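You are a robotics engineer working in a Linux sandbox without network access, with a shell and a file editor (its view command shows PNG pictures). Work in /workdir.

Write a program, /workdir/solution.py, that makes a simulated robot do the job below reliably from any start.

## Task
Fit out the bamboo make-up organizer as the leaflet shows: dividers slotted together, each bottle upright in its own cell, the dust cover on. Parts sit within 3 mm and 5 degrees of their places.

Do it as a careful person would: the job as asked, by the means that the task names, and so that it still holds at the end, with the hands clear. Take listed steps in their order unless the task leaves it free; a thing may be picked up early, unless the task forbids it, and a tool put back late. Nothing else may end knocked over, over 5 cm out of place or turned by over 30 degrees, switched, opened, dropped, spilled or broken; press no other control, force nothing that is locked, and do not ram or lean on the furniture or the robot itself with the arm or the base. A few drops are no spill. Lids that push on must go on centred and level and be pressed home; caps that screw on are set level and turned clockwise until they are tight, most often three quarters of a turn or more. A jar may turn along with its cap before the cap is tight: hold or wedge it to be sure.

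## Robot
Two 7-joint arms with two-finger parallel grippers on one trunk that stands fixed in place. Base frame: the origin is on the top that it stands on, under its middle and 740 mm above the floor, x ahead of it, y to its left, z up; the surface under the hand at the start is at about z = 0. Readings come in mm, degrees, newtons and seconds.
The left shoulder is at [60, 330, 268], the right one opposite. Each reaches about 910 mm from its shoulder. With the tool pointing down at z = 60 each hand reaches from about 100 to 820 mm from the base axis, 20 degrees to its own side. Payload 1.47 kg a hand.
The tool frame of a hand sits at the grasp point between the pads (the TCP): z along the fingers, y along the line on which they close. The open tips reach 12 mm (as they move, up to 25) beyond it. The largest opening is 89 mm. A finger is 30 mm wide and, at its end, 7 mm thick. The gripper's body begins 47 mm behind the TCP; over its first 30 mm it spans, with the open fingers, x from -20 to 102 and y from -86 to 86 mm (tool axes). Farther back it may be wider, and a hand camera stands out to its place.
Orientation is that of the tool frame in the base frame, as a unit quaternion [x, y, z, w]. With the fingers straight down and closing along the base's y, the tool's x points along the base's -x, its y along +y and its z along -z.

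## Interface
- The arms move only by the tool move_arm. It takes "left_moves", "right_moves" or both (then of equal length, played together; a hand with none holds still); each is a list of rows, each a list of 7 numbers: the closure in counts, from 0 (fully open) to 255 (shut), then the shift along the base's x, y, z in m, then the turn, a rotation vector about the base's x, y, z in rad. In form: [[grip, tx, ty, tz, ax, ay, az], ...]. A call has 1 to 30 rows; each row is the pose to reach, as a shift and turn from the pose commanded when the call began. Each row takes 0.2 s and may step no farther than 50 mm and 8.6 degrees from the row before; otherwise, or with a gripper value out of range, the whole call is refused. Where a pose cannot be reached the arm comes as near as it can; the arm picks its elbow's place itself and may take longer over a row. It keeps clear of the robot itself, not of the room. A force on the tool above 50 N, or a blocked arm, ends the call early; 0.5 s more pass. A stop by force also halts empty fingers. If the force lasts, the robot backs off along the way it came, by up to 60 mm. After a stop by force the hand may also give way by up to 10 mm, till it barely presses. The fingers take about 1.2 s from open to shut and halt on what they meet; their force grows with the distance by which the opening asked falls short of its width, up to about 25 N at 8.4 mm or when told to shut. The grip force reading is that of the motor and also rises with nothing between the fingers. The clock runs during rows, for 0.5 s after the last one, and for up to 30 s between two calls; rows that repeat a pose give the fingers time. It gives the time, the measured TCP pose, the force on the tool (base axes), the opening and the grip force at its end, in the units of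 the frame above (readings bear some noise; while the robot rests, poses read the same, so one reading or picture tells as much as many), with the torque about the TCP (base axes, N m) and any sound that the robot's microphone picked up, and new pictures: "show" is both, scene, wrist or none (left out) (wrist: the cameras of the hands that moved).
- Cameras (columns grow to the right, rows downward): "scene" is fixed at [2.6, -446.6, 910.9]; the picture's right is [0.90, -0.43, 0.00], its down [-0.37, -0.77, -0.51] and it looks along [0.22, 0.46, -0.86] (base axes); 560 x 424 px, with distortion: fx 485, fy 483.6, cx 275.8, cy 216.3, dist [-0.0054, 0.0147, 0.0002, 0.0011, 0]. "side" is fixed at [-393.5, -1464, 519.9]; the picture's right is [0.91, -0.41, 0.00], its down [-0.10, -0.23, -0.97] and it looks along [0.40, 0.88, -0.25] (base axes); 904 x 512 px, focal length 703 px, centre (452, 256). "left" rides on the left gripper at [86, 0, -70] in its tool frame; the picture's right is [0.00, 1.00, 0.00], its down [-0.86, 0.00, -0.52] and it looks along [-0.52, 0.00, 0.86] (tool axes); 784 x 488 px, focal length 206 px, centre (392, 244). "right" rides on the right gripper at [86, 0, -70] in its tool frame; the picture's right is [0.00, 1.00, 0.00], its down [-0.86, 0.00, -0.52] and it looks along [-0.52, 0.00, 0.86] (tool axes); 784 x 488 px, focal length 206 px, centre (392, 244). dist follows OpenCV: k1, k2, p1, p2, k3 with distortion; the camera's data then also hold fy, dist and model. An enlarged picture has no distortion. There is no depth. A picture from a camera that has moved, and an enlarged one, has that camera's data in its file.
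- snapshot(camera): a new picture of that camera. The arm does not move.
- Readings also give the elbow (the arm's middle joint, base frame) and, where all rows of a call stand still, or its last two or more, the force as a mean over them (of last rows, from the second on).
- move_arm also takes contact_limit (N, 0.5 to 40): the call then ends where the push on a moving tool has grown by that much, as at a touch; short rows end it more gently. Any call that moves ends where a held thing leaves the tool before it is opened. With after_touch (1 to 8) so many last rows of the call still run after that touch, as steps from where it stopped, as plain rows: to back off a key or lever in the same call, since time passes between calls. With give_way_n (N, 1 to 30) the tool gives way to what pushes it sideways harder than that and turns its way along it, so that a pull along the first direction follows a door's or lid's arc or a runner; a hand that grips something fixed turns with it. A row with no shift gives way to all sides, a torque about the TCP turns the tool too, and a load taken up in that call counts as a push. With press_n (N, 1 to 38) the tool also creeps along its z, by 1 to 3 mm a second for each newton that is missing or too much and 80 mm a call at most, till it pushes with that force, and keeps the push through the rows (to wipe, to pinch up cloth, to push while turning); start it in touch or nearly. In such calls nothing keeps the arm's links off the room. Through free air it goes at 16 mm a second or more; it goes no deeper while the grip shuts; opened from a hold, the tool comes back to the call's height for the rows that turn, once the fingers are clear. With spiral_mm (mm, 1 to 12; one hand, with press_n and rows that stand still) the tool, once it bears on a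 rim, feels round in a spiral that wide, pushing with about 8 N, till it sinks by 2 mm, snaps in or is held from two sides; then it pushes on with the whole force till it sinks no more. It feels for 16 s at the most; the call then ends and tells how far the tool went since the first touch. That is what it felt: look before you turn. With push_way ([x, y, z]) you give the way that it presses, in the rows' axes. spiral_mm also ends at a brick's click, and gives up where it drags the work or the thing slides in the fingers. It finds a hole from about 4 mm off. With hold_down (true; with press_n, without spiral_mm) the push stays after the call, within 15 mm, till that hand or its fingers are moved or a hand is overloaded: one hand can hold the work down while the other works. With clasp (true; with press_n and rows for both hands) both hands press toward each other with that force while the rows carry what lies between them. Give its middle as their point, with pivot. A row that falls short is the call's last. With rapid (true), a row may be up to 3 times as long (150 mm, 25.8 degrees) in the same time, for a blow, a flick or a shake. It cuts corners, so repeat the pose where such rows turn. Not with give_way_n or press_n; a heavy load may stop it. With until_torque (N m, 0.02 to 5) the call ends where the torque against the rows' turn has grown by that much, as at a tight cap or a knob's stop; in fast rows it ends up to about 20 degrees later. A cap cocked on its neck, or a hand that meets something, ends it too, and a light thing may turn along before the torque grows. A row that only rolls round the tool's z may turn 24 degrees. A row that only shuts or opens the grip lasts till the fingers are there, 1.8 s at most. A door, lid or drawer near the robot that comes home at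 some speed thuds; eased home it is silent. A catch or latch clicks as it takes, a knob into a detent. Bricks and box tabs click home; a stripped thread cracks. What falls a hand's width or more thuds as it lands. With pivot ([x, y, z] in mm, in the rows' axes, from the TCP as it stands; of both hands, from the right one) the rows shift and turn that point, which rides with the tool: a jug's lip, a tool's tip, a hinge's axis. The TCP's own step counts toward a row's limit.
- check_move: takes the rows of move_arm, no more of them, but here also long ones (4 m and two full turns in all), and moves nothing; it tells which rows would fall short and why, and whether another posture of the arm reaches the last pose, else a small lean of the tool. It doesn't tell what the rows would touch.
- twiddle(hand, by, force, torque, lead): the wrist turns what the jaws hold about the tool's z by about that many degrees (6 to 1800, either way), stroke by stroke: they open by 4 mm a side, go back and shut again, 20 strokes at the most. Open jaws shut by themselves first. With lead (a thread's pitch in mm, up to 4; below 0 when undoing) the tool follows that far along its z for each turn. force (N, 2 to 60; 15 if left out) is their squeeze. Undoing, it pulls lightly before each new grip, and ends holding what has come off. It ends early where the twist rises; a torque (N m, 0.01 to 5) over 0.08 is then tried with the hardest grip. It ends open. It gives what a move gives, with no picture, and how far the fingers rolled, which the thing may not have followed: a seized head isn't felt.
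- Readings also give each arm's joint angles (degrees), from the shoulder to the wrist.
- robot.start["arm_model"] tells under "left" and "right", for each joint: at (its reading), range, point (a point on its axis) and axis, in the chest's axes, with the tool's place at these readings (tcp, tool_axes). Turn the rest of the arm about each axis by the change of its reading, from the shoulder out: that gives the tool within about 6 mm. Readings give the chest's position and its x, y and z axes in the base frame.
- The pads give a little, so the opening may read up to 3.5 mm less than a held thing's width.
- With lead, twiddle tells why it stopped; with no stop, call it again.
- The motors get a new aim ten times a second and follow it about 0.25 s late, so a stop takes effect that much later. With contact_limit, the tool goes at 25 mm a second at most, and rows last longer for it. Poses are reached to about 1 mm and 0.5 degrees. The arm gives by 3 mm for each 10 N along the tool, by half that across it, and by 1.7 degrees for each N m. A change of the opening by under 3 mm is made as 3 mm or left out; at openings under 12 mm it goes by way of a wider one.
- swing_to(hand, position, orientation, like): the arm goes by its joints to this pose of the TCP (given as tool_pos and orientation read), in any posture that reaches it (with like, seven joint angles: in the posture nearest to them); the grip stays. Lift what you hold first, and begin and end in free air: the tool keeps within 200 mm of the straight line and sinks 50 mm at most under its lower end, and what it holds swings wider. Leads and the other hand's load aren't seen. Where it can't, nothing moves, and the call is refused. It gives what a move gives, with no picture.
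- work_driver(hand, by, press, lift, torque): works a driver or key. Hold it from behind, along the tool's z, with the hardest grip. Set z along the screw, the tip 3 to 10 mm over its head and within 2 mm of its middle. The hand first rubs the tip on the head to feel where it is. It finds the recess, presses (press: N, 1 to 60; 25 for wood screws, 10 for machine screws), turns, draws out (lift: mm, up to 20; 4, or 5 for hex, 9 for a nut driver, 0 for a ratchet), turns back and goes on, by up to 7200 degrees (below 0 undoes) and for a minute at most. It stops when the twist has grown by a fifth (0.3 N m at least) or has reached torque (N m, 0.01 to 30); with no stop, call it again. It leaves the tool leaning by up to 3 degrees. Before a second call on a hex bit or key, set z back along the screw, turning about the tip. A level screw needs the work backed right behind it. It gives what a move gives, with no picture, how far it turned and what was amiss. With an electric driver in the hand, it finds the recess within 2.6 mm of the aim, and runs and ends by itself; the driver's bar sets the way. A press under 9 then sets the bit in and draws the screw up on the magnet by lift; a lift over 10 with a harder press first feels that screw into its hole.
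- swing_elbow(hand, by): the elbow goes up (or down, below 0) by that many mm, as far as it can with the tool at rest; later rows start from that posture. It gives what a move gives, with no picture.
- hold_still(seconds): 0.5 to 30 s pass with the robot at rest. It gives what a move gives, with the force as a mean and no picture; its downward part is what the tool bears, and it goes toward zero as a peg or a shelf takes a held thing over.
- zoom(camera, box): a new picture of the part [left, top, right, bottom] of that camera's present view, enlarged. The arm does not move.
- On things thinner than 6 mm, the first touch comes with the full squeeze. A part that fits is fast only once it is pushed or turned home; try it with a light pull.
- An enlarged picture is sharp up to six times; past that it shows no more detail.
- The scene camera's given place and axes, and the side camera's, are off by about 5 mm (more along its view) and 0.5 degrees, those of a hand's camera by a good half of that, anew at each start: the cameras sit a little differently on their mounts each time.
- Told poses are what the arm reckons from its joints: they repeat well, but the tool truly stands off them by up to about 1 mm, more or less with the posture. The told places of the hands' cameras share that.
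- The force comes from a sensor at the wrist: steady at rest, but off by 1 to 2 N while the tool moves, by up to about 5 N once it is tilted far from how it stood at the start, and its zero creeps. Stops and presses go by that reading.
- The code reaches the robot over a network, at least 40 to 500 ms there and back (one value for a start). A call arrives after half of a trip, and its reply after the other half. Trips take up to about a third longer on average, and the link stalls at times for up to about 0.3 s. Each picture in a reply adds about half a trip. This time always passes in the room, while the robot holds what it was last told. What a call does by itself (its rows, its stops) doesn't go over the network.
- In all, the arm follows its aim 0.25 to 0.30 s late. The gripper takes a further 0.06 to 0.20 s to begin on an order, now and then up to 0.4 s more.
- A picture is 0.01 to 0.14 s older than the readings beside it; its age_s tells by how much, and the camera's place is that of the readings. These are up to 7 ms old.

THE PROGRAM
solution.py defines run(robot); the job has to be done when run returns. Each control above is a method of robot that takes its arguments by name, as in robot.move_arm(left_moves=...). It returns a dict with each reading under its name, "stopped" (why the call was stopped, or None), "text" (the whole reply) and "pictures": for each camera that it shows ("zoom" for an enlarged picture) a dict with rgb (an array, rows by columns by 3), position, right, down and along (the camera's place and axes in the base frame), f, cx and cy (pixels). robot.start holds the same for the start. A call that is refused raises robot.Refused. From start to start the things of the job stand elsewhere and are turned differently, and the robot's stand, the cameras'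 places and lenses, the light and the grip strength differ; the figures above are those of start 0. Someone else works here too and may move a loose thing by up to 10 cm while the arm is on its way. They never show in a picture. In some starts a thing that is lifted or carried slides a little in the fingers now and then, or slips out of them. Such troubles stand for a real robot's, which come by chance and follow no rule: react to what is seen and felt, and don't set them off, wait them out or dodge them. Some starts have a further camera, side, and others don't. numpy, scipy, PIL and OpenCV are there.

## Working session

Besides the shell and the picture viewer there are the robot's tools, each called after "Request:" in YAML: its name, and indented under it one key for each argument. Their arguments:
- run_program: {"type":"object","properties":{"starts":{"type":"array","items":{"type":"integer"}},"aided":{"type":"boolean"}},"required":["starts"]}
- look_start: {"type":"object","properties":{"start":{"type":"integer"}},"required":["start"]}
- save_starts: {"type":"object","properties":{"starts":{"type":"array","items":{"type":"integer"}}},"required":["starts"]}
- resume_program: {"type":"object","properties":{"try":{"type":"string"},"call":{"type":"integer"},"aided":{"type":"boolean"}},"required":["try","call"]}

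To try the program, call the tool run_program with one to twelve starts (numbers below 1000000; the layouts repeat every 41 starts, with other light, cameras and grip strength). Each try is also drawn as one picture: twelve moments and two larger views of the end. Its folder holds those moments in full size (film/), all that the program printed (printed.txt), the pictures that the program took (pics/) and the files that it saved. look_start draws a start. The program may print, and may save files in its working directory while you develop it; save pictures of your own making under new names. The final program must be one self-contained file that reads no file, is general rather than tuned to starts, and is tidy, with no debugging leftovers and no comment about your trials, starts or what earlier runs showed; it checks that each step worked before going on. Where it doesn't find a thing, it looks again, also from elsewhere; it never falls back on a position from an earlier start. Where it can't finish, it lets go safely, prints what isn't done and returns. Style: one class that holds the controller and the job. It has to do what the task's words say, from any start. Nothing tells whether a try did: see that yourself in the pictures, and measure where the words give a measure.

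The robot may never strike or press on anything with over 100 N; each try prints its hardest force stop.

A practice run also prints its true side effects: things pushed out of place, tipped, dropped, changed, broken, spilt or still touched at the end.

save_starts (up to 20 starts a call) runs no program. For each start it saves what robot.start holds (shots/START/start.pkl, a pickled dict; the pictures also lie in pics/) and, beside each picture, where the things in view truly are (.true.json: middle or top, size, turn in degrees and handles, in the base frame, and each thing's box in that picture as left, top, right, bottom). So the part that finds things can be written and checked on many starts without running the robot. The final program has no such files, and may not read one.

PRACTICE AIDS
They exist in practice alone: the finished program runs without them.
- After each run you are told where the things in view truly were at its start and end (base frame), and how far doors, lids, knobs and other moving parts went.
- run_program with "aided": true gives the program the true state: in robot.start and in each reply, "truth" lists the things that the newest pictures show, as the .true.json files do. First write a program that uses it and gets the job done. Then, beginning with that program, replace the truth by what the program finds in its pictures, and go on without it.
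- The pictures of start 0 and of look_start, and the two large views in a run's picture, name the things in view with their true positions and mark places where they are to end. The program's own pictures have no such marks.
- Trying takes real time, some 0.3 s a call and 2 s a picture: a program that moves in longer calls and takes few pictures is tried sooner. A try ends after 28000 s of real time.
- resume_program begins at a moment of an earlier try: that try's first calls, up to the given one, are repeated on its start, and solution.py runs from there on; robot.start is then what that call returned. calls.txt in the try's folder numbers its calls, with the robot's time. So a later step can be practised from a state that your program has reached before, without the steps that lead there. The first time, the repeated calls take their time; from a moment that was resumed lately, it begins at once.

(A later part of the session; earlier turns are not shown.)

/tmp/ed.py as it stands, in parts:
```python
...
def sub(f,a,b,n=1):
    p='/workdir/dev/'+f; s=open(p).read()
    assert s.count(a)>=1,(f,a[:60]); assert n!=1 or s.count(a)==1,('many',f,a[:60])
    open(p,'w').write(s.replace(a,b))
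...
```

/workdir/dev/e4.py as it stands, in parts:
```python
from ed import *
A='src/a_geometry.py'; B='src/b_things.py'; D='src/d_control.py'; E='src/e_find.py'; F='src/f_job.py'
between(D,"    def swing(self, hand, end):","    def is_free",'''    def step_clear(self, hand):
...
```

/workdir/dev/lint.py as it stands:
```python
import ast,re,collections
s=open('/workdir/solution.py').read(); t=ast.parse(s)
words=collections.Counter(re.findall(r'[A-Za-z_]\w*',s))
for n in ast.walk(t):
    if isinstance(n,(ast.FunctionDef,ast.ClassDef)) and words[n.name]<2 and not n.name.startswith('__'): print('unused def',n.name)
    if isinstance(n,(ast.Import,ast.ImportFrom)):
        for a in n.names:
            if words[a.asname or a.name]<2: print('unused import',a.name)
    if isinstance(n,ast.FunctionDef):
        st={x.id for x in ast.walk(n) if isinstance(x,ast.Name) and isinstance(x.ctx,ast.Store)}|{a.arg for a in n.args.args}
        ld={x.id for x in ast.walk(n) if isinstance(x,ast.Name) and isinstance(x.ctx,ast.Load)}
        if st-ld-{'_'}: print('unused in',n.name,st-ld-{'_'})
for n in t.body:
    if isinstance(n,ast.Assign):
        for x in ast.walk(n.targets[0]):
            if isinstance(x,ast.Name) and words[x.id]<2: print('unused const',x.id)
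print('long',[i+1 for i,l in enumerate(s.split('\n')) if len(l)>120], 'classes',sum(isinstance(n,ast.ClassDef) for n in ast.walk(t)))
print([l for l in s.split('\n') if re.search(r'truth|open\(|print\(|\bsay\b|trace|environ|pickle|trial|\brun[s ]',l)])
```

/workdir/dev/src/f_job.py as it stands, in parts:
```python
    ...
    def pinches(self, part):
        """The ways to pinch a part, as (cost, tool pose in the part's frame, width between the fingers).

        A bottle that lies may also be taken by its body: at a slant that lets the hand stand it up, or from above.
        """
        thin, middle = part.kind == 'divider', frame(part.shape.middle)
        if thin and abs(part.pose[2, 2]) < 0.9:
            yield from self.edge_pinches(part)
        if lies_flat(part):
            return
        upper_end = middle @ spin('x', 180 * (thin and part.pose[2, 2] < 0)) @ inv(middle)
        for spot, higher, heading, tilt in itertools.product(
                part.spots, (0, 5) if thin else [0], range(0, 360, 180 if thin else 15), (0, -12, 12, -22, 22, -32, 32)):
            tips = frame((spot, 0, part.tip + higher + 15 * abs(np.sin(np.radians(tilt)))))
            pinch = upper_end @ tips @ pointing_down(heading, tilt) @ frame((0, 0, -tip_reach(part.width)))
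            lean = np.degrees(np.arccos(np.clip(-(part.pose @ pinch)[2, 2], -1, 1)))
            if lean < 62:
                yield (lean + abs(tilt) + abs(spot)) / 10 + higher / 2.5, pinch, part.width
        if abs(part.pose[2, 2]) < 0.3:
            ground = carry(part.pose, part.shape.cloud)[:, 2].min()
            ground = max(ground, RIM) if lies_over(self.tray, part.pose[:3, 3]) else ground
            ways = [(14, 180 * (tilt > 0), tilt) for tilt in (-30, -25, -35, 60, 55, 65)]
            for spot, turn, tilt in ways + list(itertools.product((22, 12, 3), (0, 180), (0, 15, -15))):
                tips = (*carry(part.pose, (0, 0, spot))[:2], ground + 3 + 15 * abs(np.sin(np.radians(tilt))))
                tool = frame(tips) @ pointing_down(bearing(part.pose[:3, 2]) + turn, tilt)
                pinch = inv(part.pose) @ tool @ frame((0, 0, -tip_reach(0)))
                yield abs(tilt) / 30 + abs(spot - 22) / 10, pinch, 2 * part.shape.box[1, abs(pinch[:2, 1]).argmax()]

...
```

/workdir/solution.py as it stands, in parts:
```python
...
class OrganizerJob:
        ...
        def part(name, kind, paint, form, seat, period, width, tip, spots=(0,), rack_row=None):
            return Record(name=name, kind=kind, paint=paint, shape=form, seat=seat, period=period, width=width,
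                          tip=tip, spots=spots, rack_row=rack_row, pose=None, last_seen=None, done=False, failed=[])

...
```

```bash
cd /workdir/dev && cat > /tmp/e.py <<'EOF'
from ed import *
sub('src/f_job.py','''        for spot, higher, heading, tilt in itertools.product(
                part.spots, (0, 5) if thin else [0], range(0, 360, 180 if thin else 15), (0, -12, 12, -22, 22, -32, 32)):
''','''        headings, tilts = range(0, 360, 180 if thin else 15), (0, -12, 12, -22, 22, -32, 32)
        for spot, higher, heading, tilt in itertools.product(part.spots, (0, 5) if thin else [0], headings, tilts):
''')
EOF
PYTHONPATH=. python3 /tmp/e.py; cd ..; python3 dev/build.py final; python3 dev/lint.py; cp solution.py dev/final_046.py; cp -r dev/src dev/src_046
cat > dev/check.py <<'EOF'
"""check.py < pasted 'truly, at the end' lines: offsets from the seats"""
import sys,re,numpy as np
X={'foundation':-49,'lacquer':-8,'serum':41}; Y=dict(cream=-53,beige=0,brown=53,pink=-53,red=0,purple=53,blue=-53,orange=0,green=53)
for line in sys.stdin:
    T=[(n.strip(),np.array([float(v) for v in c.split(',')]),float(y)) for n,c,y in re.findall(r'([a-z ]+) middle \[(.*?)\], turned (-?[\d.]+)',line)]
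    if not T: continue
    tray=[t for t in T if 'bamboo' in t[0]][0]; a=np.radians(tray[2]); R=np.array([[np.cos(a),-np.sin(a)],[np.sin(a),np.cos(a)]])
    worst=[0,0]; n=0
    for name,c,yaw in T:
        p=(c-tray[1])[:2]@R; d=yaw-tray[2]
        if 'long' in name: seats=[(-30.5,0,23),(14.5,0,23)]; d=(d-90+90)%180-90
        elif 'short' in name: seats=[(0,-26.5,23),(0,26.5,23)]; d=(d+180)%360-180
        elif 'cover' in name: seats=[(0,0,63)]; d=(d+90)%180-90
        elif 'bottle' in name:
            k=[k for k in X if k in name][0]; seats=[(X[k],Y[name.split()[0]],{'foundation':45,'lacquer':43,'serum':47}[k])]; d=0 if k=='serum' else (d+90)%180-90
        else: continue
        e=min(np.linalg.norm(np.r_[p,c[2]]-s) for s in seats); n+=1
        if e>2.6 or abs(d)>4: print('   ',name,round(e,1),d)
        worst=[max(worst[0],e),max(worst[1],abs(d))]
    print(line.split(':')[0][:12],n,'parts, worst %.1f mm %.0f deg'%tuple(worst))
EOF
```

```text
1769 lines
long [] classes 1
['        """The robot\'s rows for the poses; their turns run on past half a circle."""', "            print(f'Stopped: {trouble}. Not done:', ', '.join(part.name for part in self.parts if not part.done))"]
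```

Request:
run_program:
  starts: [307,308,309,310,311,312]

```text
start 307: the program ran to its end; ended at 929 s after 770 calls; force stops 0; side effects: none; picture: runs/046_start307/film.png
truly, at the start (base frame, mm): bamboo organizer middle [357.0, 141.0, 19.0], turned -84.0 degrees; long brown divider middle [181.0, 378.0, 23.0], turned -112.0 degrees; short cream divider middle [255.0, 347.0, 23.0], turned -112.0 degrees; long brown divider middle [218.0, 363.0, 23.0], turned -112.0 degrees; short cream divider middle [292.0, 332.0, 23.0], turned -112.0 degrees; brown foundation bottle middle [547.0, 65.0, 37.0], turned -149.0 degrees; beige foundation bottle middle [394.0, -83.0, 37.0], turned -158.0 degrees; cream foundation bottle middle [452.0, -19.0, 37.0], turned -95.0 degrees; purple nail lacquer bottle middle [366.0, -5.0, 35.0], turned -77.0 degrees; red nail lacquer bottle middle [319.0, -141.0, 35.0], turned 65.0 degrees; pink nail lacquer bottle middle [541.0, 5.0, 35.0], turned -180.0 degrees; green serum bottle middle [299.0, -65.0, 39.0], turned 159.0 degrees; orange serum bottle middle [149.0, 101.0, 39.0], turned -31.0 degrees; blue serum bottle middle [522.0, -127.0, 39.0], turned 42.0 degrees; clear dust cover middle [435.0, 537.0, 55.0], turned 162.0 degrees; organizer leaflet middle [688.0, 19.0, 133.0], turned -91.0 degrees
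truly, at the end (base frame, mm): bamboo organizer middle [357.0, 141.0, 19.0], turned -84.0 degrees; long brown divider middle [359.0, 126.0, 23.0], turned -174.0 degrees; short cream divider middle [383.0, 144.0, 23.0], turned -83.0 degrees; long brown divider middle [354.0, 171.0, 23.0], turned -174.0 degrees; short cream divider middle [331.0, 138.0, 23.0], turned -83.0 degrees; brown foundation bottle middle [405.0, 195.0, 45.0], turned -84.0 degrees; beige foundation bottle middle [353.0, 189.0, 45.0], turned -84.0 degrees; cream foundation bottle middle [300.0, 183.0, 45.0], turned -84.0 degrees; purple nail lacquer bottle middle [409.0, 155.0, 43.0], turned -83.0 degrees; red nail lacquer bottle middle [356.0, 149.0, 43.0], turned 96.0 degrees; pink nail lacquer bottle middle [303.0, 143.0, 43.0], turned 97.0 degrees; green serum bottle middle [414.0, 107.0, 47.0], turned 173.0 degrees; orange serum bottle middle [362.0, 100.0, 47.0], turned 16.0 degrees; blue serum bottle middle [309.0, 93.0, 47.0], turned 94.0 degrees; clear dust cover middle [357.0, 141.0, 63.0], turned 96.0 degrees

start 308: the program ran to its end; ended at 981 s after 782 calls; force stops 0; side effects: none; picture: runs/046_start308/film.png
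truly, at the start (base frame, mm): bamboo organizer middle [294.0, 130.0, 19.0], turned -88.0 degrees; long brown divider middle [212.0, 334.0, 23.0], turned -59.0 degrees; short cream divider middle [280.0, 375.0, 23.0], turned -59.0 degrees; long brown divider middle [246.0, 355.0, 23.0], turned -59.0 degrees; short cream divider middle [315.0, 396.0, 23.0], turned -59.0 degrees; brown foundation bottle middle [50.0, -119.0, 37.0], turned -101.0 degrees; beige foundation bottle middle [352.0, -335.0, 37.0], turned 169.0 degrees; cream foundation bottle middle [449.0, -41.0, 37.0], turned -152.0 degrees; purple nail lacquer bottle middle [336.0, -72.0, 35.0], turned 151.0 degrees; red nail lacquer bottle middle [366.0, -204.0, 35.0], turned 82.0 degrees; pink nail lacquer bottle middle [440.0, 39.0, 35.0], turned 151.0 degrees; green serum bottle middle [225.0, -29.0, 39.0], turned 8.0 degrees; orange serum bottle middle [147.0, 96.0, 39.0], turned 57.0 degrees; blue serum bottle middle [276.0, -188.0, 39.0], turned 120.0 degrees; clear dust cover middle [509.0, 426.0, 55.0], turned -54.0 degrees; organizer leaflet middle [664.0, 10.0, 133.0], turned -86.0 degrees
truly, at the end (base frame, mm): bamboo organizer middle [294.0, 129.0, 19.0], turned -88.0 degrees; long brown divider middle [295.0, 115.0, 23.0], turned 2.0 degrees; short cream divider middle [321.0, 130.0, 23.0], turned -88.0 degrees; long brown divider middle [293.0, 160.0, 23.0], turned 2.0 degrees; short cream divider middle [268.0, 128.0, 23.0], turned -88.0 degrees; brown foundation bottle middle [346.0, 179.0, 45.0], turned -88.0 degrees; beige foundation bottle middle [292.0, 179.0, 45.0], turned -89.0 degrees; cream foundation bottle middle [241.0, 177.0, 45.0], turned -89.0 degrees; purple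 nail lacquer bottle middle [347.0, 140.0, 43.0], turned 92.0 degrees; red nail lacquer bottle middle [294.0, 138.0, 43.0], turned 92.0 degrees; pink nail lacquer bottle middle [242.0, 136.0, 43.0], turned 92.0 degrees; green serum bottle middle [348.0, 91.0, 47.0], turned 56.0 degrees; orange serum bottle middle [295.0, 88.0, 47.0], turned 100.0 degrees; blue serum bottle middle [243.0, 87.0, 47.0], turned 162.0 degrees; clear dust cover middle [295.0, 129.0, 63.0], turned -88.0 degrees

start 309: the program ran to its end; ended at 1446 s after 960 calls; force stops 0; side effects: none; picture: runs/046_start309/film.png
truly, at the start (base frame, mm): bamboo organizer middle [361.0, -145.0, 19.0], turned 47.0 degrees; long brown divider middle [65.0, -147.0, 23.0], turned -48.0 degrees; short cream divider middle [125.0, -93.0, 23.0], turned -48.0 degrees; long brown divider middle [95.0, -120.0, 23.0], turned -48.0 degrees; short cream divider middle [154.0, -66.0, 23.0], turned -48.0 degrees; brown foundation bottle middle [452.0, -310.0, 37.0], turned -137.0 degrees; beige foundation bottle middle [535.0, -290.0, 37.0], turned 73.0 degrees; cream foundation bottle middle [500.0, -64.0, 37.0], turned 132.0 degrees; purple nail lacquer bottle middle [209.0, -334.0, 35.0], turned -95.0 degrees; red nail lacquer bottle middle [501.0, -535.0, 35.0], turned 112.0 degrees; pink nail lacquer bottle middle [393.0, -461.0, 35.0], turned 44.0 degrees; green serum bottle middle [441.0, 10.0, 39.0], turned -150.0 degrees; orange serum bottle middle [581.0, -479.0, 39.0], turned 48.0 degrees; blue serum bottle middle [508.0, -211.0, 39.0], turned 127.0 degrees; clear dust cover middle [332.0, 171.0, 55.0], turned 114.0 degrees; organizer leaflet middle [658.0, 26.0,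 133.0], turned -47.0 degrees
truly, at the end (base frame, mm): bamboo organizer middle [361.0, -145.0, 19.0], turned 47.0 degrees; long brown divider middle [370.0, -134.0, 23.0], turned 137.0 degrees; short cream divider middle [341.0, -127.0, 23.0], turned 47.0 degrees; long brown divider middle [340.0, -167.0, 23.0], turned -43.0 degrees; short cream divider middle [380.0, -163.0, 23.0], turned 47.0 degrees; brown foundation bottle middle [289.0, -144.0, 45.0], turned -133.0 degrees; beige foundation bottle middle [327.0, -179.0, 45.0], turned 47.0 degrees; cream foundation bottle middle [366.0, -217.0, 45.0], turned 47.0 degrees; purple nail lacquer bottle middle [316.0, -114.0, 43.0], turned 47.0 degrees; red nail lacquer bottle middle [355.0, -151.0, 43.0], turned -133.0 degrees; pink nail lacquer bottle middle [394.0, -187.0, 43.0], turned 47.0 degrees; green serum bottle middle [350.0, -79.0, 47.0], turned -86.0 degrees; orange serum bottle middle [388.0, -115.0, 47.0], turned 95.0 degrees; blue serum bottle middle [428.0, -151.0, 47.0], turned 125.0 degrees; clear dust cover middle [360.0, -144.0, 63.0], turned 47.0 degrees

start 310: the program ran to its end; ended at 975 s after 755 calls; force stops 0; side effects: none; picture: runs/046_start310/film.png
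truly, at the start (base frame, mm): bamboo organizer middle [319.0, 144.0, 19.0], turned -99.0 degrees; long brown divider middle [175.0, 323.0, 23.0], turned -73.0 degrees; short cream divider middle [252.0, 346.0, 23.0], turned -73.0 degrees; long brown divider middle [213.0, 335.0, 23.0], turned -73.0 degrees; short cream divider middle [290.0, 358.0, 23.0], turned -73.0 degrees; brown foundation bottle middle [132.0, -237.0, 37.0], turned 42.0 degrees; beige foundation bottle middle [213.0, -164.0, 37.0], turned -144.0 degrees; cream foundation bottle middle [286.0, -171.0, 37.0], turned 57.0 degrees; purple nail lacquer bottle middle [374.0, -278.0, 35.0], turned -76.0 degrees; red nail lacquer bottle middle [252.0, 8.0, 35.0], turned -54.0 degrees; pink nail lacquer bottle middle [512.0, 67.0, 35.0], turned -53.0 degrees; green serum bottle middle [528.0, 218.0, 39.0], turned 95.0 degrees; orange serum bottle middle [526.0, -52.0, 39.0], turned 178.0 degrees; blue serum bottle middle [381.0, -50.0, 39.0], turned 114.0 degrees; clear dust cover middle [491.0, 365.0, 55.0], turned 79.0 degrees; divider holder middle [232.0, 341.0, 9.0], turned -73.0 degrees
truly, at the end (base frame, mm): bamboo organizer middle [319.0, 143.0, 19.0], turned -98.0 degrees; long brown divider middle [316.0, 129.0, 23.0], turned -8.0 degrees; short cream divider middle [345.0, 140.0, 23.0], turned -98.0 degrees; long brown divider middle [323.0, 173.0, 23.0], turned -8.0 degrees; short cream divider middle [292.0, 147.0, 23.0], turned -98.0 degrees; brown foundation bottle middle [378.0, 183.0, 45.0], turned 82.0 degrees; beige foundation bottle middle [326.0, 192.0, 45.0], turned -99.0 degrees; cream foundation bottle middle [274.0, 200.0, 45.0], turned 81.0 degrees; purple nail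 lacquer bottle middle [372.0, 143.0, 43.0], turned -98.0 degrees; red nail lacquer bottle middle [320.0, 151.0, 43.0], turned -99.0 degrees; pink nail lacquer bottle middle [266.0, 160.0, 43.0], turned -98.0 degrees; green serum bottle middle [365.0, 96.0, 47.0], turned 96.0 degrees; orange serum bottle middle [312.0, 103.0, 47.0], turned -149.0 degrees; blue serum bottle middle [261.0, 111.0, 47.0], turned 156.0 degrees; clear dust cover middle [320.0, 143.0, 63.0], turned 81.0 degrees

start 311: the program ran to its end; ended at 1224 s after 785 calls; force stops 0; side effects: none; picture: runs/046_start311/film.png
truly, at the start (base frame, mm): bamboo organizer middle [381.0, -72.0, 19.0], turned 17.0 degrees; long brown divider middle [220.0, 178.0, 23.0], turned -97.0 degrees; short cream divider middle [299.0, 168.0, 23.0], turned -97.0 degrees; long brown divider middle [260.0, 173.0, 23.0], turned -97.0 degrees; short cream divider middle [339.0, 163.0, 23.0], turned -97.0 degrees; brown foundation bottle middle [353.0, -300.0, 37.0], turned -28.0 degrees; beige foundation bottle middle [190.0, -99.0, 37.0], turned 7.0 degrees; cream foundation bottle middle [206.0, 12.0, 37.0], turned 38.0 degrees; purple nail lacquer bottle middle [453.0, -294.0, 35.0], turned -107.0 degrees; red nail lacquer bottle middle [169.0, -168.0, 35.0], turned -58.0 degrees; pink nail lacquer bottle middle [539.0, 69.0, 35.0], turned 179.0 degrees; green serum bottle middle [277.0, -232.0, 39.0], turned -114.0 degrees; orange serum bottle middle [240.0, -377.0, 39.0], turned -66.0 degrees; blue serum bottle middle [533.0, -137.0, 39.0], turned 21.0 degrees; clear dust cover middle [505.0, 208.0, 55.0], turned -79.0 degrees; divider holder middle [279.0, 171.0, 9.0],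 turned -97.0 degrees
truly, at the end (base frame, mm): bamboo organizer middle [381.0, -73.0, 19.0], turned 17.0 degrees; long brown divider middle [395.0, -68.0, 23.0], turned -73.0 degrees; short cream divider middle [374.0, -47.0, 23.0], turned 17.0 degrees; long brown divider middle [352.0, -81.0, 23.0], turned -73.0 degrees; short cream divider middle [389.0, -98.0, 23.0], turned 17.0 degrees; brown foundation bottle middle [320.0, -37.0, 45.0], turned 16.0 degrees; beige foundation bottle middle [335.0, -86.0, 45.0], turned 18.0 degrees; cream foundation bottle middle [351.0, -137.0, 45.0], turned 16.0 degrees; purple nail lacquer bottle middle [358.0, -24.0, 43.0], turned -163.0 degrees; red nail lacquer bottle middle [375.0, -75.0, 43.0], turned -163.0 degrees; pink nail lacquer bottle middle [389.0, -126.0, 43.0], turned -163.0 degrees; green serum bottle middle [405.0, -10.0, 47.0], turned -100.0 degrees; orange serum bottle middle [421.0, -61.0, 47.0], turned -4.0 degrees; blue serum bottle middle [436.0, -110.0, 47.0], turned 43.0 degrees; clear dust cover middle [381.0, -72.0, 63.0], turned -163.0 degrees

start 312: the program ran to its end; ended at 1066 s after 752 calls; force stops 0; side effects: none; picture: runs/046_start312/film.png
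truly, at the start (base frame, mm): bamboo organizer middle [280.0, 20.0, 19.0], turned -89.0 degrees; long brown divider middle [29.0, 149.0, 23.0], turned -92.0 degrees; short cream divider middle [109.0, 146.0, 23.0], turned -92.0 degrees; long brown divider middle [69.0, 148.0, 23.0], turned -92.0 degrees; short cream divider middle [149.0, 145.0, 23.0], turned -92.0 degrees; brown foundation bottle middle [28.0, -147.0, 37.0], turned 4.0 degrees; beige foundation bottle middle [245.0, -410.0, 37.0], turned 137.0 degrees; cream foundation bottle middle [251.0, -167.0, 37.0], turned -14.0 degrees; purple nail lacquer bottle middle [132.0, -194.0, 35.0], turned 90.0 degrees; red nail lacquer bottle middle [433.0, -148.0, 35.0], turned -121.0 degrees; pink nail lacquer bottle middle [256.0, -234.0, 35.0], turned 34.0 degrees; green serum bottle middle [93.0, -97.0, 39.0], turned 154.0 degrees; orange serum bottle middle [218.0, -302.0, 39.0], turned 80.0 degrees; blue serum bottle middle [411.0, -221.0, 39.0], turned -108.0 degrees; clear dust cover middle [403.0, 377.0, 55.0], turned 101.0 degrees; organizer leaflet middle [589.0, -129.0, 133.0], turned -91.0 degrees
truly, at the end (base frame, mm): bamboo organizer middle [280.0, 21.0, 19.0], turned -89.0 degrees; long brown divider middle [281.0, 6.0, 23.0], turned 1.0 degrees; short cream divider middle [307.0, 21.0, 23.0], turned -89.0 degrees; long brown divider middle [280.0, 51.0, 23.0], turned 1.0 degrees; short cream divider middle [254.0, 21.0, 23.0], turned -89.0 degrees; brown foundation bottle middle [334.0, 71.0, 45.0], turned -90.0 degrees; beige foundation bottle middle [280.0, 71.0, 45.0], turned -89.0 degrees; cream foundation bottle middle [227.0, 69.0, 45.0], turned 90.0 degrees; purple nail lacquer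 bottle middle [333.0, 30.0, 43.0], turned 90.0 degrees; red nail lacquer bottle middle [280.0, 30.0, 43.0], turned -88.0 degrees; pink nail lacquer bottle middle [227.0, 28.0, 43.0], turned 91.0 degrees; green serum bottle middle [334.0, -19.0, 47.0], turned 106.0 degrees; orange serum bottle middle [281.0, -21.0, 47.0], turned 129.0 degrees; blue serum bottle middle [228.0, -21.0, 47.0], turned -56.0 degrees; clear dust cover middle [281.0, 21.0, 63.0], turned 91.0 degrees
```

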